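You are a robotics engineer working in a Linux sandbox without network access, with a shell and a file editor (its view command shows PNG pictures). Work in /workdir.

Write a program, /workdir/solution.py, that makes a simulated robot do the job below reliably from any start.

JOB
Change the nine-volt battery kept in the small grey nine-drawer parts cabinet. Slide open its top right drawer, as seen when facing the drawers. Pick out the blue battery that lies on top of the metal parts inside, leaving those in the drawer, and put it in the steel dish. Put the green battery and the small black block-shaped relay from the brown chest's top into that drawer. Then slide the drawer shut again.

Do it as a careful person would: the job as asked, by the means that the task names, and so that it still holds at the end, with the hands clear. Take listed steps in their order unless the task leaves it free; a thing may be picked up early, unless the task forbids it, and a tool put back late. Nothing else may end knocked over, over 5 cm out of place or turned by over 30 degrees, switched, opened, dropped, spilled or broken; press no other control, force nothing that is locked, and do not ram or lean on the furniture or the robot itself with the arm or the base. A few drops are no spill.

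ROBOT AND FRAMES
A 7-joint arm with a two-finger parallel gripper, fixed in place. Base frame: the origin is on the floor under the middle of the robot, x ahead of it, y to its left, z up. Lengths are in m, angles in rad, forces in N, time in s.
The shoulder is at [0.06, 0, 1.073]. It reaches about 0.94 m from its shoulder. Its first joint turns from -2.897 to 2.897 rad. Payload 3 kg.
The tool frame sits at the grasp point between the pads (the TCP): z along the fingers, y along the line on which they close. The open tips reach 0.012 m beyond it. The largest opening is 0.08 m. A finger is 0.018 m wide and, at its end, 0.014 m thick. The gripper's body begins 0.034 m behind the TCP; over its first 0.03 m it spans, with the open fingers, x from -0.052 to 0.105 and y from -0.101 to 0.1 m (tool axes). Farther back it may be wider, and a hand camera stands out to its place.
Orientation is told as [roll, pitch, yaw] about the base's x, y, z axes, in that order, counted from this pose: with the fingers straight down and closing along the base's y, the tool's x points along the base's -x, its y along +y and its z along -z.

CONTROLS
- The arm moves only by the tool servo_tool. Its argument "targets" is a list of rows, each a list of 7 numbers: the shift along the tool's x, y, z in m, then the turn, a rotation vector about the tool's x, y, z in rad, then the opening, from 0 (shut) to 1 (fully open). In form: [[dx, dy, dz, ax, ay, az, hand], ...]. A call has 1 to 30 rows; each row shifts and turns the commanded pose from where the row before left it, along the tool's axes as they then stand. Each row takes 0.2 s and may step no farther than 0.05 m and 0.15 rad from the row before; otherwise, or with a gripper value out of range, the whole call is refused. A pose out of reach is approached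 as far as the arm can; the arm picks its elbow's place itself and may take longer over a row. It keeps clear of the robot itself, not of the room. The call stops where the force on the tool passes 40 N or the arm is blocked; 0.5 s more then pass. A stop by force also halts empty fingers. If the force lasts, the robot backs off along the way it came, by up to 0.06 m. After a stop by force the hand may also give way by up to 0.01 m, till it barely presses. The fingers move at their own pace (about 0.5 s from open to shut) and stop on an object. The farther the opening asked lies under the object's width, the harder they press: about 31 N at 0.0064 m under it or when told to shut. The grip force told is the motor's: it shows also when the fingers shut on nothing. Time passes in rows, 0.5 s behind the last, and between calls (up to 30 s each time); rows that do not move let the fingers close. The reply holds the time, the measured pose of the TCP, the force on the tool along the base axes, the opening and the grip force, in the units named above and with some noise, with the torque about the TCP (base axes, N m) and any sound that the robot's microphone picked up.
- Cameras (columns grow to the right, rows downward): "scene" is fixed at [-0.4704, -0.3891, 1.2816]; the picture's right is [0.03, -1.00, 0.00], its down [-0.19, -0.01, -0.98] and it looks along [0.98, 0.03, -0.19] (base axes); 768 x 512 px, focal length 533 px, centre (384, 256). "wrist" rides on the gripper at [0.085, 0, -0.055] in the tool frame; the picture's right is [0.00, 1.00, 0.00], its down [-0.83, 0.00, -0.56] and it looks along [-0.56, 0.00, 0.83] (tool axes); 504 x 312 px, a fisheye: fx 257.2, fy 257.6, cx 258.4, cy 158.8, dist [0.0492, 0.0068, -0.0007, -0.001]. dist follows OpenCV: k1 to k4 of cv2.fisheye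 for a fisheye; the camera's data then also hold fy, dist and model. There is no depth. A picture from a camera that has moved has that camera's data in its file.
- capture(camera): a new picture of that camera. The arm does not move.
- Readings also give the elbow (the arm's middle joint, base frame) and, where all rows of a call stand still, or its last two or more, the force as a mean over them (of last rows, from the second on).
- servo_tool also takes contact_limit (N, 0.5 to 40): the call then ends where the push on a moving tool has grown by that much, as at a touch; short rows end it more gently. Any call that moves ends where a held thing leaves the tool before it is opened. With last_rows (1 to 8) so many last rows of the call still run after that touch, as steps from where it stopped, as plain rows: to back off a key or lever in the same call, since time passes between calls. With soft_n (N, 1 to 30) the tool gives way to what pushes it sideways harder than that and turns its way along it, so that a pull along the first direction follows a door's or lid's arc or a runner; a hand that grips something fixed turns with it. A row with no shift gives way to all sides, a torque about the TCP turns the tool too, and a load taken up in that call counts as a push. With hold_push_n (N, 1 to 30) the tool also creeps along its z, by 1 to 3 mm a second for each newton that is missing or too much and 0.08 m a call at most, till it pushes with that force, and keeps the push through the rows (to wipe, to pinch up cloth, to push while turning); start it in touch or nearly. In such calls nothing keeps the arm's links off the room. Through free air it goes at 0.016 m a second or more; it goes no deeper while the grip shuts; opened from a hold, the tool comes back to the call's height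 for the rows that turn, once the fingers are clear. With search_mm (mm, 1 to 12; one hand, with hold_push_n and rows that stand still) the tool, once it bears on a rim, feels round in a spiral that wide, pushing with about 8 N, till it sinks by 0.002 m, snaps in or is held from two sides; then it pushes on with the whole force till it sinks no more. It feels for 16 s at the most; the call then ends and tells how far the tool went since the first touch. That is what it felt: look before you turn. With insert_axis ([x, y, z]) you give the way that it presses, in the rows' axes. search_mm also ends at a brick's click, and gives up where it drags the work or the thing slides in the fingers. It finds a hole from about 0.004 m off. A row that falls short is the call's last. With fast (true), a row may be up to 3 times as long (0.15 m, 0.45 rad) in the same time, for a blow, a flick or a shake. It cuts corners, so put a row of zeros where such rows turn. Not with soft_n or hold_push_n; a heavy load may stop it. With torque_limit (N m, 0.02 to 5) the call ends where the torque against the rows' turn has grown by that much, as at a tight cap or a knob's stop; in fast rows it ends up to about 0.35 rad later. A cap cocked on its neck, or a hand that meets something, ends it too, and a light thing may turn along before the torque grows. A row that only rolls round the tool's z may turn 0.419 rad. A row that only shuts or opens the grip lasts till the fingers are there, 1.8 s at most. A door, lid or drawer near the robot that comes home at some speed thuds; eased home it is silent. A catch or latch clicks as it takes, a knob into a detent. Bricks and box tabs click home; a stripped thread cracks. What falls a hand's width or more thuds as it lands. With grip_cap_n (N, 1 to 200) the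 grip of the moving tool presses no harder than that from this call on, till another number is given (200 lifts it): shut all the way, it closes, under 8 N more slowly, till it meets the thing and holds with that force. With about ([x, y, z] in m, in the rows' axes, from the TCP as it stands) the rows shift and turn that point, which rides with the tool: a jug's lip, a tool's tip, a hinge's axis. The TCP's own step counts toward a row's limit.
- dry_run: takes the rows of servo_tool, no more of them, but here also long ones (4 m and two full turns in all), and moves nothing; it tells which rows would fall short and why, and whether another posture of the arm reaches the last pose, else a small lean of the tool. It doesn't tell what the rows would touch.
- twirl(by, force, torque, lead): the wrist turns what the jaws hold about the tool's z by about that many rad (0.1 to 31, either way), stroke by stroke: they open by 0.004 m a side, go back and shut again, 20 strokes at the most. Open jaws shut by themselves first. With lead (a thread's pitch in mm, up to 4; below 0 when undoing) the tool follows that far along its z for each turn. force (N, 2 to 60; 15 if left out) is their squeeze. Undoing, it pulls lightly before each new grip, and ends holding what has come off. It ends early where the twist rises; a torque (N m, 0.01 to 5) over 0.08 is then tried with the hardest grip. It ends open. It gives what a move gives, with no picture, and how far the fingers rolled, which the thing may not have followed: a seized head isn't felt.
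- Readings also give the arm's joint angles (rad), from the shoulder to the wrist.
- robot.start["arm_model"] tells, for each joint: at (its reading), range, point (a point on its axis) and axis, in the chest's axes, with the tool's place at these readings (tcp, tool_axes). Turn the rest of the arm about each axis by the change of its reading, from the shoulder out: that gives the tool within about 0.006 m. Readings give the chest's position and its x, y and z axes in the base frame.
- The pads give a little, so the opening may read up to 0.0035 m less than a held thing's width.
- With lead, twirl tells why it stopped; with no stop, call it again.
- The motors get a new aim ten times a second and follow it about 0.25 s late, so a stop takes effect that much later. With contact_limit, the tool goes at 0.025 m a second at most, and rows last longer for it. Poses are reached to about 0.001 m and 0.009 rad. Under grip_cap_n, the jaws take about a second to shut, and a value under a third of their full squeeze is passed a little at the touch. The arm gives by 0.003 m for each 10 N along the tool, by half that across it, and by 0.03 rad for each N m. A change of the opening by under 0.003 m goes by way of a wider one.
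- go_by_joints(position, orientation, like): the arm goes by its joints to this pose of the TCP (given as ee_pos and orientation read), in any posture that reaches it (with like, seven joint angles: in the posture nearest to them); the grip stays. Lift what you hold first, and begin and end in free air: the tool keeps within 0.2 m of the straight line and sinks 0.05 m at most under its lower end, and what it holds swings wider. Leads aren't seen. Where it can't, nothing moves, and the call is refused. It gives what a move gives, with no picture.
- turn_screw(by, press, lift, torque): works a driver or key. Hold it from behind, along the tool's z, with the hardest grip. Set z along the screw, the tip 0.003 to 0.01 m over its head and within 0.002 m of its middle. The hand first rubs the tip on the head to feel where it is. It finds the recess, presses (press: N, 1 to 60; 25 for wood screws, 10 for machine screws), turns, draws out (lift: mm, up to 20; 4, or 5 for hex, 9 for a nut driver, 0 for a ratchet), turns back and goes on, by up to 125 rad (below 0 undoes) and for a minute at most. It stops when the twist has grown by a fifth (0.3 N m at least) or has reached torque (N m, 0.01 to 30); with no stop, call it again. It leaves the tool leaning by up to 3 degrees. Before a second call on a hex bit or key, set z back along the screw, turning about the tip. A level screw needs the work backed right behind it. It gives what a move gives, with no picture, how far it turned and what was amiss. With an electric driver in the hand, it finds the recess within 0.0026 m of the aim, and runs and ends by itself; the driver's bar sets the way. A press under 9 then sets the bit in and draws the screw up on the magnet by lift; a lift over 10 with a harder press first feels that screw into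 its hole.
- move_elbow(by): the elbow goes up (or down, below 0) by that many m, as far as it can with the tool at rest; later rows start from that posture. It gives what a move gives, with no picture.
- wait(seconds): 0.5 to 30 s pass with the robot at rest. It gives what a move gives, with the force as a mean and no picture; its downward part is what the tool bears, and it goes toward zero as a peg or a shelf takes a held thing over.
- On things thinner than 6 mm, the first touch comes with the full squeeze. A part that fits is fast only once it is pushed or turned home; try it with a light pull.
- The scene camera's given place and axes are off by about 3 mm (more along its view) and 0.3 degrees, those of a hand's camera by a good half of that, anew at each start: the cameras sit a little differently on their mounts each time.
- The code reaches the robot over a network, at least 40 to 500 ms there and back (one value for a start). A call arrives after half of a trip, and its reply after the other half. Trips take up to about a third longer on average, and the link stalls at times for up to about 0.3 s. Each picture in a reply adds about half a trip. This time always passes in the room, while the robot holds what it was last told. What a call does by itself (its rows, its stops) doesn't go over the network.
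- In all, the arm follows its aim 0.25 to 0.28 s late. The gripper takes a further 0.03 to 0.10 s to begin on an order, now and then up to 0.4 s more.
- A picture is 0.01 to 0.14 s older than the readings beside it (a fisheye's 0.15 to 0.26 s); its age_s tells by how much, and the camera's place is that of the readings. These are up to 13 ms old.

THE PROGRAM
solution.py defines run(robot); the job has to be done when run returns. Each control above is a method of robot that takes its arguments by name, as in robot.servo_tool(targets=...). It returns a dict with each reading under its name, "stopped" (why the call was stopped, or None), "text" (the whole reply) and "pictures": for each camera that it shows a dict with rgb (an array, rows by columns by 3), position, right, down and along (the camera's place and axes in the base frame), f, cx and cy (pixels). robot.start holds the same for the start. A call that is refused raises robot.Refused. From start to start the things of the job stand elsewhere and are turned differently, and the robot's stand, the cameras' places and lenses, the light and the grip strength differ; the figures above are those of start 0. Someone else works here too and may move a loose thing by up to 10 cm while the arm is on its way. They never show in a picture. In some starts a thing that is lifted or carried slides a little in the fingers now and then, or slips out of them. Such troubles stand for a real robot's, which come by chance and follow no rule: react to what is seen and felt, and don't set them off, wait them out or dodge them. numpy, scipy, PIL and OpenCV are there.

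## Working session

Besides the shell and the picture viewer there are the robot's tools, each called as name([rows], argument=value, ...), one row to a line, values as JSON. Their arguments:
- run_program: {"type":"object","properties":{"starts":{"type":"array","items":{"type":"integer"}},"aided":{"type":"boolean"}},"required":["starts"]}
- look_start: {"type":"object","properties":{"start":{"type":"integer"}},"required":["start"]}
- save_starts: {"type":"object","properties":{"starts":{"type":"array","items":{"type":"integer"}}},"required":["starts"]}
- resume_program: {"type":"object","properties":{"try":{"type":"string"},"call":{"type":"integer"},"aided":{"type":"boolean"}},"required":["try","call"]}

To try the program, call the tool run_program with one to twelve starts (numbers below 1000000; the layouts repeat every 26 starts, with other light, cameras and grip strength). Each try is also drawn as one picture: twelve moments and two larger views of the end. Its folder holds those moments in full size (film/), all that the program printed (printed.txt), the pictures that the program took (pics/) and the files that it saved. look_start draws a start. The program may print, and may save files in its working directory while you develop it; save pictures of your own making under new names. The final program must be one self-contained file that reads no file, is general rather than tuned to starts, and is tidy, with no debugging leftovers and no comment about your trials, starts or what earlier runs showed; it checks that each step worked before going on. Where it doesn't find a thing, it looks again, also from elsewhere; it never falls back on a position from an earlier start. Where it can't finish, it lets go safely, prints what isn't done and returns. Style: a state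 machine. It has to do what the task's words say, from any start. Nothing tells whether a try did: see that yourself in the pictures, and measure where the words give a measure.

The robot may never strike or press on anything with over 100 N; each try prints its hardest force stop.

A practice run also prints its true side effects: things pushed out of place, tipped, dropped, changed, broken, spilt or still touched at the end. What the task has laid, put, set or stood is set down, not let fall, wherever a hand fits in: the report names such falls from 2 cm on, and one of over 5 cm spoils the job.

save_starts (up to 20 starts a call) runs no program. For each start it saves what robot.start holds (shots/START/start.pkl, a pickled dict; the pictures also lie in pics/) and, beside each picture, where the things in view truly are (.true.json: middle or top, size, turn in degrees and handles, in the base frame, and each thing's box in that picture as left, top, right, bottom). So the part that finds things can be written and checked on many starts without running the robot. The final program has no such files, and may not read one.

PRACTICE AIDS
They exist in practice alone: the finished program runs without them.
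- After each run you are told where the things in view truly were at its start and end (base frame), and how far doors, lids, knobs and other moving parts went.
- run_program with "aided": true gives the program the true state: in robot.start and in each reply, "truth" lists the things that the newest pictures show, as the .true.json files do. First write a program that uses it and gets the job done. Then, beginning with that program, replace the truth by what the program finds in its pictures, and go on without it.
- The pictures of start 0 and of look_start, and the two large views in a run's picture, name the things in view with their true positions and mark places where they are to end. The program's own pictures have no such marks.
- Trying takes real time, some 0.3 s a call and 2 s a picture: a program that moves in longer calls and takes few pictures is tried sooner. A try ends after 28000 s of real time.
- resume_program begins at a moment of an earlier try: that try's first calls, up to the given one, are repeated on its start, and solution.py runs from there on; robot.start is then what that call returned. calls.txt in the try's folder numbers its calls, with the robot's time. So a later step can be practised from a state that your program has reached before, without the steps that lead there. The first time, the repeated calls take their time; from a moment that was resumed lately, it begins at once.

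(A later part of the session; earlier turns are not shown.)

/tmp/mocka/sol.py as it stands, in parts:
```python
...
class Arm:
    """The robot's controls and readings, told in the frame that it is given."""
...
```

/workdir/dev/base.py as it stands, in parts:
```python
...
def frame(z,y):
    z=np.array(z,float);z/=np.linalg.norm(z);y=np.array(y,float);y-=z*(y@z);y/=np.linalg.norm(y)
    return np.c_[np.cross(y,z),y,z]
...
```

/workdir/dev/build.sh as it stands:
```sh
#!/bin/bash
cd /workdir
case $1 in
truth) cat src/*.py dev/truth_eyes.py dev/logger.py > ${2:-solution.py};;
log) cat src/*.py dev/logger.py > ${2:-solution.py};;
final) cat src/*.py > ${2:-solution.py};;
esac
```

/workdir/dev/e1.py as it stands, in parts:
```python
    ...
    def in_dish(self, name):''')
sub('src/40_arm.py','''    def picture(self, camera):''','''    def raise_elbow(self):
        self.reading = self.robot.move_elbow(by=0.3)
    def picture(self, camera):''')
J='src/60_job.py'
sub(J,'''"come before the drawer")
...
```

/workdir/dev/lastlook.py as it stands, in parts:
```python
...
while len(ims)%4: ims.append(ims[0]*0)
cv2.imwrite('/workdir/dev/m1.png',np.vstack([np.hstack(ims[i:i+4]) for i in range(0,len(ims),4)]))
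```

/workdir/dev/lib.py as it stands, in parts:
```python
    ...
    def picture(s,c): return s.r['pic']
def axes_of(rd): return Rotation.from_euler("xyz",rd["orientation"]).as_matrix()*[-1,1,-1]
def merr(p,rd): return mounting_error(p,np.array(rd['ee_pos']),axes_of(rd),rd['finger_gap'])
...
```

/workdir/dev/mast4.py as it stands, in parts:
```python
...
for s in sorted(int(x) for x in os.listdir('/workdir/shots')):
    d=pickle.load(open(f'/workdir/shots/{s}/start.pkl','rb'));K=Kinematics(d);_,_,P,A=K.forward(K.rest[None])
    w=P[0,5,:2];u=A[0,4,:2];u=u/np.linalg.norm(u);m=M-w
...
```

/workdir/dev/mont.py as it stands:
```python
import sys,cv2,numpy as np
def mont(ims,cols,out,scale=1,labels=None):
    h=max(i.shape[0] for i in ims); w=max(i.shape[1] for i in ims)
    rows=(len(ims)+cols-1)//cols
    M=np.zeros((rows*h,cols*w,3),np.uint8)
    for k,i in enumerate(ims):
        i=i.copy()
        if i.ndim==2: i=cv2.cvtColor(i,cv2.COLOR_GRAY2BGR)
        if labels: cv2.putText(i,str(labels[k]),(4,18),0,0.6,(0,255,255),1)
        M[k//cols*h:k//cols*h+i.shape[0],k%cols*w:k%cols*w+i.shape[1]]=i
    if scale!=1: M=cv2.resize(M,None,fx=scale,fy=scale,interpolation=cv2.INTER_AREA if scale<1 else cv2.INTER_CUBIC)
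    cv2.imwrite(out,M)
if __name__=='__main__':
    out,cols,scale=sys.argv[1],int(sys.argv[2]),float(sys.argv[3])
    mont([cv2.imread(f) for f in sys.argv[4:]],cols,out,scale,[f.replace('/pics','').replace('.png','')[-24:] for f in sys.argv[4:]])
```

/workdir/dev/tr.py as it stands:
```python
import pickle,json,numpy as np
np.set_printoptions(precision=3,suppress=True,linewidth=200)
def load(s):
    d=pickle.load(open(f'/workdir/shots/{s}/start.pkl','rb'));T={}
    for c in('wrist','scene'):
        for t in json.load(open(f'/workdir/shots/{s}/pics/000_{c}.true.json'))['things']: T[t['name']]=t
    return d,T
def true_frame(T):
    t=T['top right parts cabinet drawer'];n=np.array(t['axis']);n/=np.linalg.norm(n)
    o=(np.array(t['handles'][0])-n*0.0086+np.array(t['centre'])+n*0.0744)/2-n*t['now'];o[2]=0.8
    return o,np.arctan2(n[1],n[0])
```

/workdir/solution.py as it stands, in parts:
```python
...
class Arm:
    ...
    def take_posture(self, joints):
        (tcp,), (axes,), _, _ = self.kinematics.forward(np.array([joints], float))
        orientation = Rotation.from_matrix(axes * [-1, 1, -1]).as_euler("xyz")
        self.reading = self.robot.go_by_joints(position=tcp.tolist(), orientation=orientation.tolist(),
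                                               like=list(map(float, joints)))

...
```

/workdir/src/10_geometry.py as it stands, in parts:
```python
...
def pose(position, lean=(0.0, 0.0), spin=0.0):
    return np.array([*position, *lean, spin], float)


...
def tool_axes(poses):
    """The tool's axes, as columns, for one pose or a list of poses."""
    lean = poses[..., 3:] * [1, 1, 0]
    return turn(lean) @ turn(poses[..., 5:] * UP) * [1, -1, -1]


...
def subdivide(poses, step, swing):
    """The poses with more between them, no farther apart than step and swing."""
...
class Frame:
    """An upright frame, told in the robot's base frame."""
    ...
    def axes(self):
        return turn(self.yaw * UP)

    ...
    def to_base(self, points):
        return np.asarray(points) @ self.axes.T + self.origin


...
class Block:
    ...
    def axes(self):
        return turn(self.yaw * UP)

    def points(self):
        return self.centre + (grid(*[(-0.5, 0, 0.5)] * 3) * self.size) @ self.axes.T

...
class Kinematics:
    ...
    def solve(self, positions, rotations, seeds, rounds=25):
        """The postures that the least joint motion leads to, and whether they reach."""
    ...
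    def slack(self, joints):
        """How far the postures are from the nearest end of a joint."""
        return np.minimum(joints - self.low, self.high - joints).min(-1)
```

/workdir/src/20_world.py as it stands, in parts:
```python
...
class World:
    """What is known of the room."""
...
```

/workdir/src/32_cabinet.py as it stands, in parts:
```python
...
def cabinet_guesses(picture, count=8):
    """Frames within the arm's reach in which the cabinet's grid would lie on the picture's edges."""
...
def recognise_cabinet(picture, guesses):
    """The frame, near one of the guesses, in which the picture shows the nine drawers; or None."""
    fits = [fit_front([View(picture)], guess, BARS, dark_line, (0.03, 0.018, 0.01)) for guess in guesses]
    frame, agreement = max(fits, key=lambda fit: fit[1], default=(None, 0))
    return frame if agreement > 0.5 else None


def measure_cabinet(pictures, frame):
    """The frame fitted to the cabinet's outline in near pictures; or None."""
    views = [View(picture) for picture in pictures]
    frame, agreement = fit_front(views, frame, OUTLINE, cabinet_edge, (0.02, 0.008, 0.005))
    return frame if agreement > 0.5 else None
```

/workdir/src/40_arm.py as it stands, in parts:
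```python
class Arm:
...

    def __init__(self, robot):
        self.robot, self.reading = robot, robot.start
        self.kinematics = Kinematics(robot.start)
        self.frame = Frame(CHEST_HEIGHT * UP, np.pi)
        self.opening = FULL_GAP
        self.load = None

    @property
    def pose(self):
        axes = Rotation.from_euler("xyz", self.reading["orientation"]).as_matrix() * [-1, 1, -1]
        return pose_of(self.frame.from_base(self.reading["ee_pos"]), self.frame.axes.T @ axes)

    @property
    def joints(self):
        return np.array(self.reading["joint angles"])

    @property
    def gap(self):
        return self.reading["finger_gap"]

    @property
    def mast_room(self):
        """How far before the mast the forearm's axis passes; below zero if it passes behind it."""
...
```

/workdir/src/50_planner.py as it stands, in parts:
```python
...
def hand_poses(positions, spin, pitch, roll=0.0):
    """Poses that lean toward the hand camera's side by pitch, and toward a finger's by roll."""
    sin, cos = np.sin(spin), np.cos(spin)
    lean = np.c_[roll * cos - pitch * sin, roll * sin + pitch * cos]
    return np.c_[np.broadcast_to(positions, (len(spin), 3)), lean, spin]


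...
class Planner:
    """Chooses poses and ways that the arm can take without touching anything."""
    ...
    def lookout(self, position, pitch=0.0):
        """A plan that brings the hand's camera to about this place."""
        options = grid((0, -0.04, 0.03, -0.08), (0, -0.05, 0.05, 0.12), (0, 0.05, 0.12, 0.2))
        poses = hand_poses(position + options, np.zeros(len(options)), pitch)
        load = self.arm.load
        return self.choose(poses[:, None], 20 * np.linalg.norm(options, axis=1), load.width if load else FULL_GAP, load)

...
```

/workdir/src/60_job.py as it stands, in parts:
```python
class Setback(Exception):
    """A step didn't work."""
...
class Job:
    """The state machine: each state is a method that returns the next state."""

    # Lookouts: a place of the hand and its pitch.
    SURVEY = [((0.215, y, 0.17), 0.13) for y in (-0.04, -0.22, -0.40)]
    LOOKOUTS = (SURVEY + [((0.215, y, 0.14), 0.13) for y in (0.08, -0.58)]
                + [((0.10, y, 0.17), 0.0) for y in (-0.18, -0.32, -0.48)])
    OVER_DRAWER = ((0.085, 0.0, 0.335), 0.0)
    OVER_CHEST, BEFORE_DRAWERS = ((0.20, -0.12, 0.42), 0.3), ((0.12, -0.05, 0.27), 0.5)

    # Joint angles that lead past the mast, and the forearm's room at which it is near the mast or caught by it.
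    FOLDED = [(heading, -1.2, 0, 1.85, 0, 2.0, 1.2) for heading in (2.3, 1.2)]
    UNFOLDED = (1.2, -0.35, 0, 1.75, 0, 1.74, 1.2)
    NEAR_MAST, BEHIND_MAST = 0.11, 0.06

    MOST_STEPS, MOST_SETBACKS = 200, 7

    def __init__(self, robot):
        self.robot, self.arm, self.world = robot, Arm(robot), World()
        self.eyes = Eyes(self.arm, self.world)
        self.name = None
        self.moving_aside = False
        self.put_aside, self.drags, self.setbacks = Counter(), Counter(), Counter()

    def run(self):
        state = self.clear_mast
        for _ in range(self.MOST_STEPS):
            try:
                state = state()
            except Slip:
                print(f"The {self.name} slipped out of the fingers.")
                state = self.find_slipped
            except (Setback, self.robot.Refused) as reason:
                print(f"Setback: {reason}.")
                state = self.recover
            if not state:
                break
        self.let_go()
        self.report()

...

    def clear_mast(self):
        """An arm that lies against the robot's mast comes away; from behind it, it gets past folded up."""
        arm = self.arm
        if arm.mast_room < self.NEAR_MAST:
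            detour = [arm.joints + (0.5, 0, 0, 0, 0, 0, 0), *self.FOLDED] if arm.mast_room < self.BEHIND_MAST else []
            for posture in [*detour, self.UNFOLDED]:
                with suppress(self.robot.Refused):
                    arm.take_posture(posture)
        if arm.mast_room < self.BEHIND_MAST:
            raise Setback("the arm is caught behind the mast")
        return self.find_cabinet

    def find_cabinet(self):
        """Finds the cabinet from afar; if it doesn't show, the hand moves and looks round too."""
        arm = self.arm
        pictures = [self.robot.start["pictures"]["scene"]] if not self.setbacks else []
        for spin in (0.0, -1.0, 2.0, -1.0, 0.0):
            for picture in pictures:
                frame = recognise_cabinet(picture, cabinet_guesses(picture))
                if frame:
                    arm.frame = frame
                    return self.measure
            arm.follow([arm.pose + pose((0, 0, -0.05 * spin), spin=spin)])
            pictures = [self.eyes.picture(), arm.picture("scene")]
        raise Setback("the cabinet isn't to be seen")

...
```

View /workdir/shots/84/pics/000_scene.png

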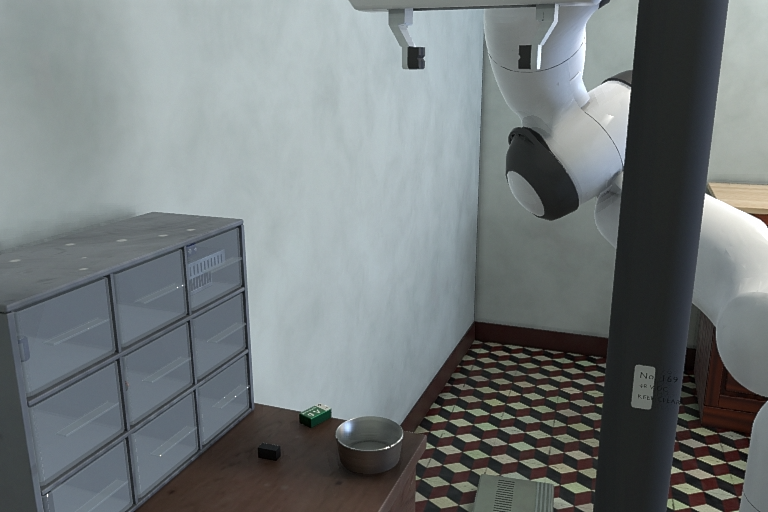

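```bash
cd /workdir && cat dev/mast4.py; cat > dev/s84.py <<'EOF'
import sys; sys.path.insert(0,'/workdir/dev')
from lib import *
np.set_printoptions(precision=3,suppress=True,linewidth=150)
class R: pass
for s in map(int,sys.argv[1:]):
    r=R(); r.start=pickle.load(open(f'/workdir/shots/{s}/start.pkl','rb'))
    arm=Arm(r); F=Frame(*true_frame(load(s)[1]))
    pic=r.start['pictures']['scene']
    fr=recognise_cabinet(pic,cabinet_guesses(pic))
    print(s,'joints',arm.joints,'mast',arm.mast_room,'ee',r.start['ee_pos'],r.start['orientation'])
    print(F,fr, 'slack',arm.kinematics.slack(arm.joints), arm.kinematics.low, arm.kinematics.high)
    arm.frame=fr
    print('pose',arm.pose)
    P=Planner(arm,World())
    print(P.lookout(*Job.OVER_CHEST))
    goal=hand_poses(np.array(Job.OVER_CHEST[0])[None],np.zeros(1),0.3)[0]
    path=subdivide([arm.pose,goal],0.04,0.15)
    j=arm.joints
    for p in path:
        j,ok=arm.kinematics.solve(fr.to_base(p[None,:3]),fr.axes@tool_axes(p[None]),j)
        print(j[0],ok,arm.kinematics.slack(j))
EOF
python3 dev/s84.py 84
```

```text
from lib import *
np.set_printoptions(precision=2,suppress=True,linewidth=200)
M=np.array([-.163,.165]);out=[]
for s in sorted(int(x) for x in os.listdir('/workdir/shots')):
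    d=pickle.load(open(f'/workdir/shots/{s}/start.pkl','rb'));K=Kinematics(d);_,_,P,A=K.forward(K.rest[None])
    w=P[0,5,:2];u=A[0,4,:2];u=u/np.linalg.norm(u);m=M-w
    out.append((round(u[0]*m[1]-u[1]*m[0],3),round(-u@m,2),s,K.rest))
for o in sorted([o for o in out if o[1]<.45],key=lambda o:o[0])[:14]: print(*o)
84 joints [ 0.838  1.326  2.545  1.848 -0.88   2.354 -3.173] mast 0.1563559080343775 ee [-0.1011, 0.3202, 1.3167] [0.002, -0.002, 0.0]
Frame(origin=array([0.099, 0.711, 0.8  ]), yaw=np.float64(-1.5707963267948966)) Frame(origin=array([0.095, 0.707, 0.8  ]), yaw=np.float64(4.707541423323048)) slack 0.3173400000000002 [-2.862 -1.728 -2.862  0.105 -2.862 -0.576 -3.648] [2.862 1.728 2.862 3.037 2.862 3.124 2.077]
pose [ 0.388 -0.194  0.517  0.002  0.002 -1.566]
None
[ 0.837  1.327  2.545  1.849 -0.88   2.355 -3.173] [ True] [0.318]
[ 0.857  1.369  2.552  1.859 -0.946  2.381 -3.314] [ True] [0.311]
[ 0.874  1.411  2.559  1.87  -1.013  2.404 -3.46 ] [ True] [0.188]
[ 0.888  1.451  2.566  1.882 -1.08   2.425 -3.611] [ True] [0.037]
[ 1.112  1.602  2.702  1.869 -1.258  2.638 -3.648] [False] [0.]
[ 1.365  1.721  2.862  1.871 -1.483  2.876 -3.648] [False] [0.]
[ 1.324  1.728  2.862  1.899 -1.554  2.848 -3.648] [False] [0.]
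[ 1.222  1.728  2.8    1.923 -1.568  2.761 -3.648] [False] [0.]
[ 1.119  1.728  2.727  1.943 -1.574  2.67  -3.648] [False] [0.]
[ 1.028  1.725  2.66   1.959 -1.579  2.584 -3.648] [False] [0.]
[ 0.943  1.711  2.596  1.973 -1.584  2.498 -3.648] [False] [0.]
[ 0.864  1.693  2.535  1.984 -1.586  2.411 -3.648] [False] [0.]
[ 0.791  1.672  2.477  1.993 -1.588  2.325 -3.648] [False] [0.]
[ 0.725  1.648  2.42   1.999 -1.589  2.239 -3.648] [False] [0.]
```

```bash
cd /workdir && cat > dev/post.py <<'EOF'
import sys; sys.path.insert(0,'/workdir/dev')
from lib import *
np.set_printoptions(precision=2,suppress=True,linewidth=170)
class R: pass
rows=[]
S=sorted(int(x) for x in os.listdir('/workdir/shots'))
if len(sys.argv)>1: S=[s for s in S if s>=int(sys.argv[1])]
for s in S:
    r=R(); r.start=pickle.load(open(f'/workdir/shots/{s}/start.pkl','rb'))
    arm=Arm(r); arm.frame=Frame(*true_frame(load(s%26)[1]))
    ok=Planner(arm,World()).lookout(*Job.OVER_CHEST) is not None
    rows.append((s%26,s,arm.joints,round(arm.mast_room,3),np.array(r.start['ee_pos']),round(arm.pose[5],2),ok))
for r in sorted(rows,key=lambda r:r[:2]):
    if abs(r[2][2])>0.6 or not r[-1] or r[3]<0.2 or abs(r[2][4])>0.6: print(*r)
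print(len(rows))
EOF
python3 dev/post.py
```

```text
1 157 [ 0.1  -0.33  1.5   1.5   0.33  1.66  1.62] 0.087 [-0.1   0.53  1.28] -0.78 True
5 161 [ 1.81 -0.39  0.08  1.94  0.03  1.59  1.89] 0.149 [-0.08  0.4   1.28] -0.79 True
6 58 [ 0.83 -0.75  0.9   1.85  0.57  1.78  1.7 ] -0.022 [-0.21  0.35  1.28] -1.57 True
6 84 [ 0.84  1.33  2.54  1.85 -0.88  2.35 -3.17] 0.156 [-0.1   0.32  1.32] -1.57 False
6 136 [ 1.85 -0.39  0.06  1.94  0.02  1.59  1.9 ] 0.149 [-0.09  0.4   1.28] -1.57 True
6 240 [ 0.74 -0.77  0.82  1.92  0.55  1.77  1.52] 0.02 [-0.13  0.37  1.28] -1.57 True
6 344 [ 0.99 -0.58  0.78  1.89  0.4   1.68  1.73] 0.036 [-0.16  0.38  1.28] -1.57 True
7 7 [-0.02 -0.26 -0.6   1.56 -0.15  1.8  -0.65] inf [ 0.39 -0.32  1.35] 0.79 True
11 115 [ 1.44 -0.3   0.28  1.85  0.08  1.58  1.71] 0.164 [-0.04  0.45  1.28] -0.79 True
17 147 [-0.02 -0.35  1.59  1.45  0.35  1.67  1.61] 0.085 [-0.09  0.55  1.28] -0.78 True
18 122 [ 0.83 -0.74  0.89  1.85  0.57  1.77  1.7 ] -0.02 [-0.21  0.35  1.28] -1.57 True
18 174 [ 1.02 -0.23  0.6   1.75  0.14  1.59  1.64] 0.163 [-0.01  0.49  1.28] -1.59 True
18 200 [ 2.05  0.12 -0.02  1.39  0.    1.64  2.03] 0.126 [-0.2   0.52  1.28] -1.57 True
18 304 [ 2.13  0.09 -0.2   1.43  0.02  1.63  1.93] 0.145 [-0.15  0.54  1.28] -1.57 True
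25 207 [-0.09 -0.24 -0.66  1.66 -0.15  1.67 -0.74] inf [ 0.37 -0.37  1.31] 1.57 True
90
```

save_starts(starts=[1020,1046,1072,1098,1124,1150,1176,1202,1228,1254,1280,1306,1332,1358,1384,1410,1436,1462,1488,1514])

```text
shots/1020: start.pkl, pics/000_scene.true.json, pics/000_wrist.true.json
shots/1046: start.pkl, pics/000_scene.true.json, pics/000_wrist.true.json
shots/1072: start.pkl, pics/000_scene.true.json, pics/000_wrist.true.json
shots/1098: start.pkl, pics/000_scene.true.json, pics/000_wrist.true.json
shots/1124: start.pkl, pics/000_scene.true.json, pics/000_wrist.true.json
shots/1150: start.pkl, pics/000_scene.true.json, pics/000_wrist.true.json
shots/1176: start.pkl, pics/000_scene.true.json, pics/000_wrist.true.json
shots/1202: start.pkl, pics/000_scene.true.json, pics/000_wrist.true.json
shots/1228: start.pkl, pics/000_scene.true.json, pics/000_wrist.true.json
shots/1254: start.pkl, pics/000_scene.true.json, pics/000_wrist.true.json
shots/1280: start.pkl, pics/000_scene.true.json, pics/000_wrist.true.json
shots/1306: start.pkl, pics/000_scene.true.json, pics/000_wrist.true.json
shots/1332: start.pkl, pics/000_scene.true.json, pics/000_wrist.true.json
shots/1358: start.pkl, pics/000_scene.true.json, pics/000_wrist.true.json
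shots/1384: start.pkl, pics/000_scene.true.json, pics/000_wrist.true.json
shots/1410: start.pkl, pics/000_scene.true.json, pics/000_wrist.true.json
shots/1436: start.pkl, pics/000_scene.true.json, pics/000_wrist.true.json
shots/1462: start.pkl, pics/000_scene.true.json, pics/000_wrist.true.json
shots/1488: start.pkl, pics/000_scene.true.json, pics/000_wrist.true.json
shots/1514: start.pkl, pics/000_scene.true.json, pics/000_wrist.true.json
```

save_starts(starts=[1032,1058,1084,1110,1136,1162,1188,1214,1240,1266,1292,1318,1344,1370,1396,1422,1448,1474,1500,1526])

```text
shots/1032: start.pkl, pics/000_scene.true.json, pics/000_wrist.true.json
shots/1058: start.pkl, pics/000_scene.true.json, pics/000_wrist.true.json
shots/1084: start.pkl, pics/000_scene.true.json, pics/000_wrist.true.json
shots/1110: start.pkl, pics/000_scene.true.json, pics/000_wrist.true.json
shots/1136: start.pkl, pics/000_scene.true.json, pics/000_wrist.true.json
shots/1162: start.pkl, pics/000_scene.true.json, pics/000_wrist.true.json
shots/1188: start.pkl, pics/000_scene.true.json, pics/000_wrist.true.json
shots/1214: start.pkl, pics/000_scene.true.json, pics/000_wrist.true.json
shots/1240: start.pkl, pics/000_scene.true.json, pics/000_wrist.true.json
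shots/1266: start.pkl, pics/000_scene.true.json, pics/000_wrist.true.json
shots/1292: start.pkl, pics/000_scene.true.json, pics/000_wrist.true.json
shots/1318: start.pkl, pics/000_scene.true.json, pics/000_wrist.true.json
shots/1344: start.pkl, pics/000_scene.true.json, pics/000_wrist.true.json
shots/1370: start.pkl, pics/000_scene.true.json, pics/000_wrist.true.json
shots/1396: start.pkl, pics/000_scene.true.json, pics/000_wrist.true.json
shots/1422: start.pkl, pics/000_scene.true.json, pics/000_wrist.true.json
shots/1448: start.pkl, pics/000_scene.true.json, pics/000_wrist.true.json
shots/1474: start.pkl, pics/000_scene.true.json, pics/000_wrist.true.json
shots/1500: start.pkl, pics/000_scene.true.json, pics/000_wrist.true.json
shots/1526: start.pkl, pics/000_scene.true.json, pics/000_wrist.true.json
```

save_starts(starts=[2000,2001,2002,2003,2004,2005,2006,2007,2008,2009,2010,2011,2012,2013,2014,2015,2016,2017,2018,2019])

```text
shots/2000: start.pkl, pics/000_scene.true.json, pics/000_wrist.true.json
shots/2001: start.pkl, pics/000_scene.true.json, pics/000_wrist.true.json
shots/2002: start.pkl, pics/000_scene.true.json, pics/000_wrist.true.json
shots/2003: start.pkl, pics/000_scene.true.json, pics/000_wrist.true.json
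shots/2004: start.pkl, pics/000_scene.true.json, pics/000_wrist.true.json
shots/2005: start.pkl, pics/000_scene.true.json, pics/000_wrist.true.json
shots/2006: start.pkl, pics/000_scene.true.json, pics/000_wrist.true.json
shots/2007: start.pkl, pics/000_scene.true.json, pics/000_wrist.true.json
shots/2008: start.pkl, pics/000_scene.true.json, pics/000_wrist.true.json
shots/2009: start.pkl, pics/000_scene.true.json, pics/000_wrist.true.json
shots/2010: start.pkl, pics/000_scene.true.json, pics/000_wrist.true.json
shots/2011: start.pkl, pics/000_scene.true.json, pics/000_wrist.true.json
shots/2012: start.pkl, pics/000_scene.true.json, pics/000_wrist.true.json
shots/2013: start.pkl, pics/000_scene.true.json, pics/000_wrist.true.json
shots/2014: start.pkl, pics/000_scene.true.json, pics/000_wrist.true.json
shots/2015: start.pkl, pics/000_scene.true.json, pics/000_wrist.true.json
shots/2016: start.pkl, pics/000_scene.true.json, pics/000_wrist.true.json
shots/2017: start.pkl, pics/000_scene.true.json, pics/000_wrist.true.json
shots/2018: start.pkl, pics/000_scene.true.json, pics/000_wrist.true.json
shots/2019: start.pkl, pics/000_scene.true.json, pics/000_wrist.true.json
```

save_starts(starts=[2020,2021,2022,2023,2024,2025,2026,2027,2028,2029,2030,2031,2032,2033,2034,2035,2036,2037,2038,2039])

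```text
shots/2020: start.pkl, pics/000_scene.true.json, pics/000_wrist.true.json
shots/2021: start.pkl, pics/000_scene.true.json, pics/000_wrist.true.json
shots/2022: start.pkl, pics/000_scene.true.json, pics/000_wrist.true.json
shots/2023: start.pkl, pics/000_scene.true.json, pics/000_wrist.true.json
shots/2024: start.pkl, pics/000_scene.true.json, pics/000_wrist.true.json
shots/2025: start.pkl, pics/000_scene.true.json, pics/000_wrist.true.json
shots/2026: start.pkl, pics/000_scene.true.json, pics/000_wrist.true.json
shots/2027: start.pkl, pics/000_scene.true.json, pics/000_wrist.true.json
shots/2028: start.pkl, pics/000_scene.true.json, pics/000_wrist.true.json
shots/2029: start.pkl, pics/000_scene.true.json, pics/000_wrist.true.json
shots/2030: start.pkl, pics/000_scene.true.json, pics/000_wrist.true.json
shots/2031: start.pkl, pics/000_scene.true.json, pics/000_wrist.true.json
shots/2032: start.pkl, pics/000_scene.true.json, pics/000_wrist.true.json
shots/2033: start.pkl, pics/000_scene.true.json, pics/000_wrist.true.json
shots/2034: start.pkl, pics/000_scene.true.json, pics/000_wrist.true.json
shots/2035: start.pkl, pics/000_scene.true.json, pics/000_wrist.true.json
shots/2036: start.pkl, pics/000_scene.true.json, pics/000_wrist.true.json
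shots/2037: start.pkl, pics/000_scene.true.json, pics/000_wrist.true.json
shots/2038: start.pkl, pics/000_scene.true.json, pics/000_wrist.true.json
shots/2039: start.pkl, pics/000_scene.true.json, pics/000_wrist.true.json
```

save_starts(starts=[2040,2041,2042,2043,2044,2045,2046,2047,2048,2049,2050,2051,2052,2053,2054,2055,2056,2057,2058,2059])

```text
shots/2040: start.pkl, pics/000_scene.true.json, pics/000_wrist.true.json
shots/2041: start.pkl, pics/000_scene.true.json, pics/000_wrist.true.json
shots/2042: start.pkl, pics/000_scene.true.json, pics/000_wrist.true.json
shots/2043: start.pkl, pics/000_scene.true.json, pics/000_wrist.true.json
shots/2044: start.pkl, pics/000_scene.true.json, pics/000_wrist.true.json
shots/2045: start.pkl, pics/000_scene.true.json, pics/000_wrist.true.json
shots/2046: start.pkl, pics/000_scene.true.json, pics/000_wrist.true.json
shots/2047: start.pkl, pics/000_scene.true.json, pics/000_wrist.true.json
shots/2048: start.pkl, pics/000_scene.true.json, pics/000_wrist.true.json
shots/2049: start.pkl, pics/000_scene.true.json, pics/000_wrist.true.json
shots/2050: start.pkl, pics/000_scene.true.json, pics/000_wrist.true.json
shots/2051: start.pkl, pics/000_scene.true.json, pics/000_wrist.true.json
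shots/2052: start.pkl, pics/000_scene.true.json, pics/000_wrist.true.json
shots/2053: start.pkl, pics/000_scene.true.json, pics/000_wrist.true.json
shots/2054: start.pkl, pics/000_scene.true.json, pics/000_wrist.true.json
shots/2055: start.pkl, pics/000_scene.true.json, pics/000_wrist.true.json
shots/2056: start.pkl, pics/000_scene.true.json, pics/000_wrist.true.json
shots/2057: start.pkl, pics/000_scene.true.json, pics/000_wrist.true.json
shots/2058: start.pkl, pics/000_scene.true.json, pics/000_wrist.true.json
shots/2059: start.pkl, pics/000_scene.true.json, pics/000_wrist.true.json
```

save_starts(starts=[2060,2061,2062,2063,2064,2065,2066,2067,2068,2069,2070,2071,2072,2073,2074,2075,2076,2077,2078,2079])

```text
shots/2060: start.pkl, pics/000_scene.true.json, pics/000_wrist.true.json
shots/2061: start.pkl, pics/000_scene.true.json, pics/000_wrist.true.json
shots/2062: start.pkl, pics/000_scene.true.json, pics/000_wrist.true.json
shots/2063: start.pkl, pics/000_scene.true.json, pics/000_wrist.true.json
shots/2064: start.pkl, pics/000_scene.true.json, pics/000_wrist.true.json
shots/2065: start.pkl, pics/000_scene.true.json, pics/000_wrist.true.json
shots/2066: start.pkl, pics/000_scene.true.json, pics/000_wrist.true.json
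shots/2067: start.pkl, pics/000_scene.true.json, pics/000_wrist.true.json
shots/2068: start.pkl, pics/000_scene.true.json, pics/000_wrist.true.json
shots/2069: start.pkl, pics/000_scene.true.json, pics/000_wrist.true.json
shots/2070: start.pkl, pics/000_scene.true.json, pics/000_wrist.true.json
shots/2071: start.pkl, pics/000_scene.true.json, pics/000_wrist.true.json
shots/2072: start.pkl, pics/000_scene.true.json, pics/000_wrist.true.json
shots/2073: start.pkl, pics/000_scene.true.json, pics/000_wrist.true.json
shots/2074: start.pkl, pics/000_scene.true.json, pics/000_wrist.true.json
shots/2075: start.pkl, pics/000_scene.true.json, pics/000_wrist.true.json
shots/2076: start.pkl, pics/000_scene.true.json, pics/000_wrist.true.json
shots/2077: start.pkl, pics/000_scene.true.json, pics/000_wrist.true.json
shots/2078: start.pkl, pics/000_scene.true.json, pics/000_wrist.true.json
shots/2079: start.pkl, pics/000_scene.true.json, pics/000_wrist.true.json
```

```bash
cd /workdir && python3 dev/post.py 1000
```

```text
1 2003 [1.78 0.07 0.01 1.39 0.   1.69 1.79] 0.182 [-0.06  0.55  1.3 ] -0.79 True
5 2007 [ 1.68  0.13  0.17  1.26 -0.02  1.75  1.84] 0.178 [-0.09  0.55  1.32] -0.79 True
5 2059 [ 1.93  0.1  -0.16  1.31  0.02  1.72  1.77] 0.18 [-0.06  0.56  1.31] -0.79 True
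6 1072 [ 1.26 -0.49  0.71  1.88  0.31  1.64  1.94] 0.024 [-0.21  0.35  1.28] -1.57 True
6 1098 [ 0.83 -0.76  0.9   1.85  0.59  1.79  1.71] -0.03 [-0.22  0.35  1.28] -1.57 True
6 1228 [ 0.79 -0.54  1.1   1.69  0.48  1.7   1.9 ] -0.031 [-0.27  0.38  1.28] -1.57 True
6 1280 [ 1.88 -0.39  0.03  1.94  0.01  1.59  1.92] 0.149 [-0.09  0.4   1.28] -1.57 True
6 1410 [ 0.92  0.83  2.08  1.32 -0.85  2.11 -3.64] 0.24 [-0.18  0.45  1.35] -1.57 False
6 1488 [ 1.32 -0.45  0.42  1.94  0.18  1.61  1.71] 0.127 [-0.07  0.4   1.28] -1.57 True
6 2060 [ 1.13 -0.48  0.5   1.95  0.23  1.62  1.59] 0.129 [-0.04  0.41  1.28] -1.57 True
8 2010 [1.86 0.   0.01 1.53 0.   1.61 1.87] 0.165 [-0.1   0.53  1.28] -0.79 True
11 2013 [ 1.89 -0.39  0.03  1.94  0.01  1.59  1.92] 0.15 [-0.09  0.4   1.28] -0.79 True
11 2065 [ 0.96 -0.57  0.51  2.    0.27  1.65  1.42] 0.138 [0.01 0.4  1.28] -0.79 True
16 2044 [ 2.04 -0.17 -0.25  1.64 -0.04  1.67  1.79] 0.198 [-0.03  0.48  1.31] -1.57 True
18 1058 [ 1.33 -0.44  0.41  1.94  0.17  1.61  1.71] 0.129 [-0.07  0.41  1.28] -1.57 True
18 1136 [ 0.63 -0.35  0.9   1.74  0.27  1.62  1.5 ] 0.124 [-0.02  0.48  1.28] -1.57 True
18 1162 [ 1.   -0.49  0.57  1.93  0.26  1.63  1.53] 0.126 [-0.03  0.42  1.28] -1.57 True
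18 1188 [ 0.83 -0.74  0.89  1.85  0.57  1.77  1.7 ] -0.019 [-0.21  0.36  1.28] -1.57 True
18 1370 [ 2.16  0.1  -0.23  1.41  0.02  1.63  1.93] 0.142 [-0.15  0.54  1.28] -1.57 True
18 1396 [ 1.93 -0.39  0.01  1.94  0.    1.59  1.94] 0.148 [-0.09  0.4   1.28] -1.57 True
18 1422 [ 1.8   0.12  0.05  1.3  -0.01  1.73  1.85] 0.172 [-0.09  0.55  1.31] -1.57 True
18 1474 [ 0.98  0.83  2.08  1.24 -0.89  2.17 -3.64] 0.237 [-0.18  0.45  1.37] -1.57 False
120
```

```bash
cd /workdir && cp solution.py /tmp/final_old.py && cat src/*.py > solution.py && cat >> solution.py <<'EOF'


def run(robot):
    np.set_printoptions(precision=2,suppress=True,linewidth=170)
    arm=Arm(robot)
    print(arm.joints, arm.mast_room)
    try:
        arm.take_posture(Job.UNFOLDED)
        print(arm.joints, arm.mast_room, arm.reading['stopped'], arm.reading['clock'])
    except robot.Refused as e:
        print('refused',e)
EOF
```

```text
(no output)
```

run_program(starts=[84,1410,1474], aided=true)

```text
start 84: the program ran to its end; ended at 7 s after 1 calls; force stops 0; side effects: none; picture: runs/028_start84/film.png
truly, at the start (base frame, m): top right parts cabinet drawer middle [0.099, 0.785, 1.032], slid to 0.0 (shut 0.0, open 0.125); blue nine-volt battery middle [0.1, 0.773, 1.067], turned -90.0 degrees; steel dish middle [0.1, 0.491, 0.82], turned 28.0 degrees; green nine-volt battery middle [0.172, 0.605, 0.808], turned -20.0 degrees; black relay middle [0.058, 0.62, 0.808], turned 92.0 degrees
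truly, at the end (base frame, m): top right parts cabinet drawer middle [0.099, 0.785, 1.032], slid to 0.0 (shut 0.0, open 0.125); blue nine-volt battery middle [0.1, 0.773, 1.067], turned -90.0 degrees; steel dish middle [0.1, 0.491, 0.82], turned 28.0 degrees; green nine-volt battery middle [0.172, 0.605, 0.808], turned -20.0 degrees; top right parts cabinet drawer inside top [0.099, 0.786, 1.006], turned 0.0 degrees; black relay middle [0.058, 0.62, 0.808], turned 92.0 degrees
truly, parts that move: top right parts cabinet drawer slides from 0 (shut) to 125 (open) mm: 0 at the start, 0 to 0 on the way, 0 at the end
[ 0.84  1.33  2.54  1.85 -0.88  2.35 -3.17] 0.1563559080343775
[ 1.15 -0.35  0.04  1.75  0.01  1.74  1.19] inf None 6.8

start 1410: the program ran to its end; ended at 7 s after 1 calls; force stops 0; side effects: none; picture: runs/028_start1410/film.png
truly, at the start (base frame, m): top right parts cabinet drawer middle [0.099, 0.785, 1.032], slid to 0.0 (shut 0.0, open 0.125); steel dish middle [0.1, 0.491, 0.82], turned 28.0 degrees; green nine-volt battery middle [0.172, 0.605, 0.808], turned -20.0 degrees; black relay middle [0.058, 0.62, 0.808], turned 92.0 degrees
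truly, at the end (base frame, m): top right parts cabinet drawer middle [0.099, 0.785, 1.032], slid to 0.0 (shut 0.0, open 0.125); steel dish middle [0.1, 0.491, 0.82], turned 28.0 degrees; green nine-volt battery middle [0.172, 0.605, 0.808], turned -20.0 degrees; top right parts cabinet drawer inside top [0.099, 0.786, 1.006], turned 0.0 degrees; black relay middle [0.058, 0.62, 0.808], turned 92.0 degrees
truly, parts that move: top right parts cabinet drawer slides from 0 (shut) to 125 (open) mm: 0 at the start, 0 to 0 on the way, 0 at the end
[ 0.92  0.83  2.08  1.32 -0.85  2.11 -3.64] 0.24014422749058684
[ 1.12 -0.35  0.06  1.75  0.02  1.74  1.18] inf None 7.3

start 1474: the program ran to its end; ended at 7 s after 1 calls; force stops 0; side effects: none; picture: runs/028_start1474/film.png
truly, at the start (base frame, m): top right parts cabinet drawer middle [0.199, 0.785, 1.032], slid to 0.0 (shut 0.0, open 0.125); blue nine-volt battery middle [0.2, 0.766, 1.067], turned -90.0 degrees; steel dish middle [0.009, 0.645, 0.82], turned 89.0 degrees; green nine-volt battery middle [0.051, 0.536, 0.808], turned -65.0 degrees; top right parts cabinet drawer inside top [0.199, 0.786, 1.006], turned 0.0 degrees; black relay middle [0.163, 0.589, 0.808], turned -76.0 degrees
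truly, at the end (base frame, m): top right parts cabinet drawer middle [0.199, 0.785, 1.032], slid to 0.0 (shut 0.0, open 0.125); blue nine-volt battery middle [0.2, 0.766, 1.067], turned -90.0 degrees; steel dish middle [0.009, 0.645, 0.82], turned 89.0 degrees; green nine-volt battery middle [0.051, 0.536, 0.808], turned -65.0 degrees; top right parts cabinet drawer inside top [0.199, 0.786, 1.006], turned 0.0 degrees; black relay middle [0.163, 0.589, 0.808], turned -76.0 degrees
truly, parts that move: top right parts cabinet drawer slides from 0 (shut) to 125 (open) mm: 0 at the start, 0 to 0 on the way, 0 at the end
[ 0.98  0.83  2.08  1.24 -0.89  2.17 -3.64] 0.23749434469775624
[ 1.12 -0.35  0.06  1.75  0.02  1.74  1.18] inf None 7.3
```

```bash
cd /workdir && python3 - <<'EOF'
p='src/60_job.py'; s=open(p).read()
old=s[s.index("    # Joint angles that lead past the mast"):s.index("    MOST_STEPS")]
new='''    # The second to sixth joints' angles of two postures, and the headings on the way past the mast.
    FOLDED, UNFOLDED = (-1.2, 0, 1.85, 0, 2.0), (-0.35, 0, 1.75, 0, 1.74)
    BEYOND_MAST, BEFORE_MAST = 2.3, 1.2
    # The forearm's room at which it is near the mast or caught by it, and the upper arm's largest easy twist.
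    NEAR_MAST, BEHIND_MAST, EASY_TWIST = 0.11, 0.06, 1.0

'''
s=s.replace(old,new)
old=s[s.index("    def clear_mast(self):"):s.index("    def find_cabinet(self):")]
new='''    def unfold(self):
        """An arm that is twisted or at the robot's mast takes an easy posture; it gets past the mast folded up."""
        arm = self.arm
        if arm.mast_room < self.NEAR_MAST or abs(arm.joints[2]) > self.EASY_TWIST or self.setbacks:
            heading = min(arm.heading, self.BEFORE_MAST)
            postures = [(heading, *self.UNFOLDED, heading)]
            if arm.mast_room < self.BEHIND_MAST:
                folded = [(swing, *self.FOLDED, heading) for swing in (self.BEYOND_MAST, heading)]
                postures = [arm.joints + (0.5, 0, 0, 0, 0, 0, 0), *folded, *postures]
            for posture in postures:
                with suppress(self.robot.Refused):
                    arm.take_posture(posture)
        if arm.mast_room < self.BEHIND_MAST:
            raise Setback("the arm is caught behind the mast")
        return self.find_cabinet

'''
s=s.replace(old,new).replace("self.clear_mast","self.unfold")
open(p,'w').write(s)
p='src/40_arm.py'; s=open(p).read()
s=s.replace('''    @property
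    def mast_room(self):''','''    @property
    def heading(self):
        """The direction from the shoulder to the hand, in the base frame."""
        x, y, _ = self.reading["ee_pos"] - self.kinematics.points[0]
        return np.arctan2(y, x)

    @property
    def mast_room(self):''')
open(p,'w').write(s)
EOF
grep -n "clear_mast" -r src dev/*.py; cat dev/logger.py; dev/build.sh log; cat runs/020_start86/printed.txt; grep -c . runs/020_start86/calls.txt
```

```text
import pickle as _pk, time as _tm, traceback as _tb
np.set_printoptions(precision=4,suppress=True,linewidth=200)
_LOG=open('log.txt','w');_REC=[]
def _log(*a): print(*a,file=_LOG,flush=True)
class _Spy:
    def __init__(s,r): s.r=r;s.start=r.start;s.Refused=r.Refused;s.n=0;s.job=None
    def __getattr__(s,k):
        def f(**kw):
            o=getattr(s.r,k)(**kw);s.n+=1;a=s.job.arm
            if k=='capture':
                import copy
                w=s.job.world
                _REC.append(dict(n=s.n,cam=kw['camera'],pic=o['pictures'][kw['camera']],truth=o.get('truth'),reading={x:y for x,y in a.reading.items() if x not in('pictures','truth')},
                    load=a.load and vars(a.load).copy(),drawer=w.drawer,tumbled=set(w.tumbled),lost=copy.deepcopy(w.lost_at),frame=vars(a.frame).copy(),things={n:copy.deepcopy(vars(t)) for n,t in w.things.items()},dish=w.dish and w.dish.centre.copy(),clutter=[vars(t).copy() for t in w.clutter]))
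                _log(f'  {s.n} capture {kw["camera"]} #{len(_REC)-1}')
            elif 'ee_pos' in o:
                old=a.reading;a.reading=o;p=a.pose;a.reading=old
                ex=[l for l in o['text'].split('\n') if l.split(':')[0] not in('clock','ee_pos','orientation','wrist_force','torque','finger_gap','gripper_force','joint angles','elbow','chest position','chest axes') and not l.startswith('joints allow')]
                _log(f'  {s.n} t{o["clock"]} {len(kw.get("targets",[]))}r',*[f'{x[:7]}={y}' for x,y in kw.items() if x!='targets'],p[:3],p[3:].round(2),'F',o['wrist_force'],'gap',o['finger_gap'],'q',np.round(o['joint angles'],1),' | '.join(ex)[:110])
            return o
        return f
def _wrap(cls,name,after=None):
    f=getattr(cls,name)
    def g(self,*a,**k):
        if not after: _log('==',name,getattr(self,'name',''),'aside' if getattr(self,'moving_aside',0) else '','drawer %.4f'%self.world.drawer,*([self.arm.frame] if name in('measure','survey','shut_drawer') else []))
        r=f(self,*a,**k)
        if after: after(self,r)
        return r
    g.__name__=name;setattr(cls,name,g)
for _n in('find_cabinet','measure','drag','find_slipped','survey','open_drawer','pick','place','make_room','check','recover','shut_drawer','finish','give_up'):
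    if hasattr(Job,_n): _wrap(Job,_n)
def _seen(e,r):
    w=e.world;_log('     seen',*[f'{n[:5].upper() if n in e.seen else n[:5]}{t.centre.round(3)}{np.degrees(t.yaw):.0f}/h{t.size[2]*1e3:.0f}' for n,t in w.things.items()],'DISH' if DISH in e.seen else 'dish',w.dish and w.dish.centre[:2].round(3),'clutter',[c.centre[:2].round(2).tolist() for c in w.clutter],'dr %.4f'%w.drawer)
_wrap(Eyes,'look',_seen)
def run(robot):
    spy=_Spy(robot);job=Job(spy);spy.job=job;t=_tm.process_time()
    try: job.run()
    except Exception: _log(_tb.format_exc());raise
    finally:
        _log('cpu %.1f'%(_tm.process_time()-t),'undone',job.world.undone(),job.world.drawer);_pk.dump(_REC,open('rec.pkl','wb'))
    return job
Done.
105
```

run_program(starts=[84,86,1098], aided=true)

```text
start 84: the program ran to its end; ended at 258 s after 123 calls; force stops 0; side effects: none; picture: runs/029_start84/film.png
truly, at the start (base frame, m): top right parts cabinet drawer middle [0.099, 0.785, 1.032], slid to 0.0 (shut 0.0, open 0.125); blue nine-volt battery middle [0.1, 0.773, 1.067], turned -90.0 degrees; steel dish middle [0.1, 0.491, 0.82], turned 28.0 degrees; green nine-volt battery middle [0.172, 0.605, 0.808], turned -20.0 degrees; black relay middle [0.058, 0.62, 0.808], turned 92.0 degrees
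truly, at the end (base frame, m): top right parts cabinet drawer middle [0.099, 0.785, 1.032], slid to -0.0 (shut 0.0, open 0.125); blue nine-volt battery middle [0.099, 0.485, 0.812], turned -91.0 degrees; steel dish middle [0.1, 0.491, 0.82], turned 28.0 degrees; black relay middle [0.109, 0.751, 1.066], turned 90.0 degrees; middle right parts cabinet drawer middle [0.099, 0.785, 0.935], slid to 0.0 (shut 0.0, open 0.125); finned heat sink middle [0.1, 0.792, 1.021], turned -90.0 degrees; middle middle parts cabinet drawer middle [-0.03, 0.785, 0.935], slid to 0.0 (shut 0.0, open 0.125); aluminium power unit middle [0.1, 0.792, 1.047], turned 0.0 degrees; top middle parts cabinet drawer middle [-0.03, 0.785, 1.032], slid to 0.0 (shut 0.0, open 0.125); green ring choke middle [-0.03, 0.786, 0.915], turned -70.0 degrees; bottom right parts cabinet drawer middle [0.099, 0.785, 0.838], slid to 0.0 (shut 0.0, open 0.125); yellow film capacitor middle [0.099, 0.787, 0.819], turned -80.0 degrees; bottom middle parts cabinet drawer middle [-0.03, 0.785, 0.838], slid to 0.0 (shut 0.0, open 0.125); middle left parts cabinet drawer middle [-0.159, 0.785, 0.935], slid to 0.0 (shut 0.0, open 0.125); small green circuit board middle [-0.26, 0.56, 0.806], turned -15.0 degrees; blue electrolytic capacitor middle [-0.159, 0.786, 1.019], turned -60.0 degrees
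truly, parts that move: top right parts cabinet drawer slides from 0 (shut) to 125 (open) mm: 0 at the start, 0 to 123.6 on the way, -0 at the end; top middle parts cabinet drawer slides from 0 (shut) to 125 (open) mm: 0 at the start, 0 to 0 on the way, 0 at the end; top left parts cabinet drawer slides from 0 (shut) to 125 (open) mm: 0 at the start, 0 to 0 on the way, 0 at the end; middle middle parts cabinet drawer slides from 0 (shut) to 125 (open) mm: 0 at the start, 0 to 0 on the way, 0 at the end; middle right parts cabinet drawer slides from 0 (shut) to 125 (open) mm: 0 at the start, 0 to 0 on the way, 0 at the end; middle left parts cabinet drawer slides from 0 (shut) to 125 (open) mm: 0 at the start, 0 to 0 on the way, 0 at the end; bottom right parts cabinet drawer slides from 0 (shut) to 125 (open) mm: 0 at the start, 0 to 0 on the way, 0 at the end; bottom middle parts cabinet drawer slides from 0 (shut) to 125 (open) mm: 0 at the start, 0 to 0 on the way, 0 at the end
Done.

start 86: the program ran to its end; ended at 260 s after 108 calls; force stops 0; side effects: none; picture: runs/029_start86/film.png
truly, at the start (base frame, m): top right parts cabinet drawer middle [0.413, 0.485, 1.032], slid to 0.0 (shut 0.0, open 0.125); steel dish middle [0.071, 0.688, 0.82], turned -73.0 degrees; green nine-volt battery middle [0.23, 0.444, 0.808], turned 94.0 degrees; black relay middle [0.205, 0.496, 0.808], turned -74.0 degrees; aluminium power unit middle [0.423, 0.494, 1.047], turned -45.0 degrees; top middle parts cabinet drawer middle [0.322, 0.576, 1.032], slid to 0.0 (shut 0.0, open 0.125)
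truly, at the end (base frame, m): top right parts cabinet drawer middle [0.413, 0.485, 1.032], slid to -0.0 (shut 0.0, open 0.125); blue nine-volt battery middle [0.067, 0.688, 0.812], turned -165.0 degrees; steel dish middle [0.071, 0.689, 0.82], turned -73.0 degrees; small green circuit board middle [0.0, 0.58, 0.806], turned -60.0 degrees; middle left parts cabinet drawer middle [0.23, 0.668, 0.935], slid to 0.0 (shut 0.0, open 0.125); top left parts cabinet drawer middle [0.23, 0.668, 1.032], slid to 0.0 (shut 0.0, open 0.125); bottom left parts cabinet drawer middle [0.23, 0.668, 0.838], slid to 0.0 (shut 0.0, open 0.125); black electrolytic capacitor middle [0.231, 0.669, 0.827], turned -135.0 degrees; middle middle parts cabinet drawer middle [0.322, 0.576, 0.935], slid to 0.0 (shut 0.0, open 0.125); top middle parts cabinet drawer middle [0.322, 0.576, 1.032], slid to 0.0 (shut 0.0, open 0.125); bottom middle parts cabinet drawer middle [0.322, 0.576, 0.838], slid to 0.0 (shut 0.0, open 0.125); top brown chest drawer middle [0.024, 0.604, 0.642], slid to 0.0 (shut 0.0, open 0.343); middle right parts cabinet drawer middle [0.413, 0.485, 0.935], slid to 0.0 (shut 0.0, open 0.125); aluminium power unit middle [0.423, 0.493, 1.047], turned -45.0 degrees; bottom right parts cabinet drawer middle [0.413, 0.485, 0.838], slid to 0.0 (shut 0.0, open 0.125); blue screwdriver middle [-0.198, 0.863, 0.812], turned -120.0 degrees
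truly, parts that move: top right parts cabinet drawer slides from 0 (shut) to 125 (open) mm: 0 at the start, 0 to 124.2 on the way, -0 at the end; top middle parts cabinet drawer slides from 0 (shut) to 125 (open) mm: 0 at the start, 0 to 0 on the way, 0 at the end; top left parts cabinet drawer slides from 0 (shut) to 125 (open) mm: 0 at the start, 0 to 0 on the way, 0 at the end; middle middle parts cabinet drawer slides from 0 (shut) to 125 (open) mm: 0 at the start, 0 to 0 on the way, 0 at the end; middle right parts cabinet drawer slides from 0 (shut) to 125 (open) mm: 0 at the start, 0 to 0 on the way, 0 at the end; middle left parts cabinet drawer slides from 0 (shut) to 125 (open) mm: 0 at the start, 0 to 0 on the way, 0 at the end; bottom right parts cabinet drawer slides from 0 (shut) to 125 (open) mm: 0 at the start, 0 to 0 on the way, 0 at the end; bottom middle parts cabinet drawer slides from 0 (shut) to 125 (open) mm: 0 at the start, 0 to 0 on the way, 0 at the end
Done.

start 1098: the program ran to its end; ended at 267 s after 125 calls; force stops 0; side effects: none; picture: runs/029_start1098/film.png
truly, at the start (base frame, m): top right parts cabinet drawer middle [0.099, 0.785, 1.032], slid to 0.0 (shut 0.0, open 0.125); blue nine-volt battery middle [0.1, 0.773, 1.067], turned -90.0 degrees; steel dish middle [0.1, 0.491, 0.82], turned 28.0 degrees; green nine-volt battery middle [0.172, 0.605, 0.808], turned -20.0 degrees; top right parts cabinet drawer inside top [0.099, 0.786, 1.006], turned 0.0 degrees; black relay middle [0.058, 0.62, 0.808], turned 92.0 degrees
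truly, at the end (base frame, m): top right parts cabinet drawer middle [0.099, 0.785, 1.032], slid to -0.0 (shut 0.0, open 0.125); blue nine-volt battery middle [0.107, 0.546, 0.812], turned -90.0 degrees; steel dish middle [0.108, 0.55, 0.82], turned 24.0 degrees; black relay middle [0.105, 0.75, 1.066], turned 90.0 degrees; middle right parts cabinet drawer middle [0.099, 0.785, 0.935], slid to 0.0 (shut 0.0, open 0.125); bottom right parts cabinet drawer middle [0.099, 0.785, 0.838], slid to 0.0 (shut 0.0, open 0.125); finned heat sink middle [0.1, 0.792, 1.021], turned -90.0 degrees; aluminium power unit middle [0.1, 0.792, 1.047], turned 0.0 degrees; yellow film capacitor middle [0.099, 0.787, 0.819], turned -80.0 degrees; middle middle parts cabinet drawer middle [-0.03, 0.785, 0.935], slid to 0.0 (shut 0.0, open 0.125); green ring choke middle [-0.03, 0.786, 0.915], turned -70.0 degrees; top middle parts cabinet drawer middle [-0.03, 0.785, 1.032], slid to 0.0 (shut 0.0, open 0.125); bottom middle parts cabinet drawer middle [-0.03, 0.785, 0.838], slid to 0.0 (shut 0.0, open 0.125); middle left parts cabinet drawer middle [-0.159, 0.785, 0.935], slid to 0.0 (shut 0.0, open 0.125)
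truly, parts that move: top right parts cabinet drawer slides from 0 (shut) to 125 (open) mm: 0 at the start, 0 to 124.1 on the way, -0 at the end; top middle parts cabinet drawer slides from 0 (shut) to 125 (open) mm: 0 at the start, 0 to 0 on the way, 0 at the end; top left parts cabinet drawer slides from 0 (shut) to 125 (open) mm: 0 at the start, 0 to 0 on the way, 0 at the end; middle middle parts cabinet drawer slides from 0 (shut) to 125 (open) mm: 0 at the start, 0 to 0 on the way, 0 at the end; middle right parts cabinet drawer slides from 0 (shut) to 125 (open) mm: 0 at the start, 0 to 0 on the way, 0 at the end; middle left parts cabinet drawer slides from 0 (shut) to 125 (open) mm: 0 at the start, 0 to 0 on the way, 0 at the end; bottom right parts cabinet drawer slides from 0 (shut) to 125 (open) mm: 0 at the start, 0 to 0 on the way, 0 at the end; bottom middle parts cabinet drawer slides from 0 (shut) to 125 (open) mm: 0 at the start, 0 to 0 on the way, 0 at the end
The green battery slipped out of the fingers.
Done.
```

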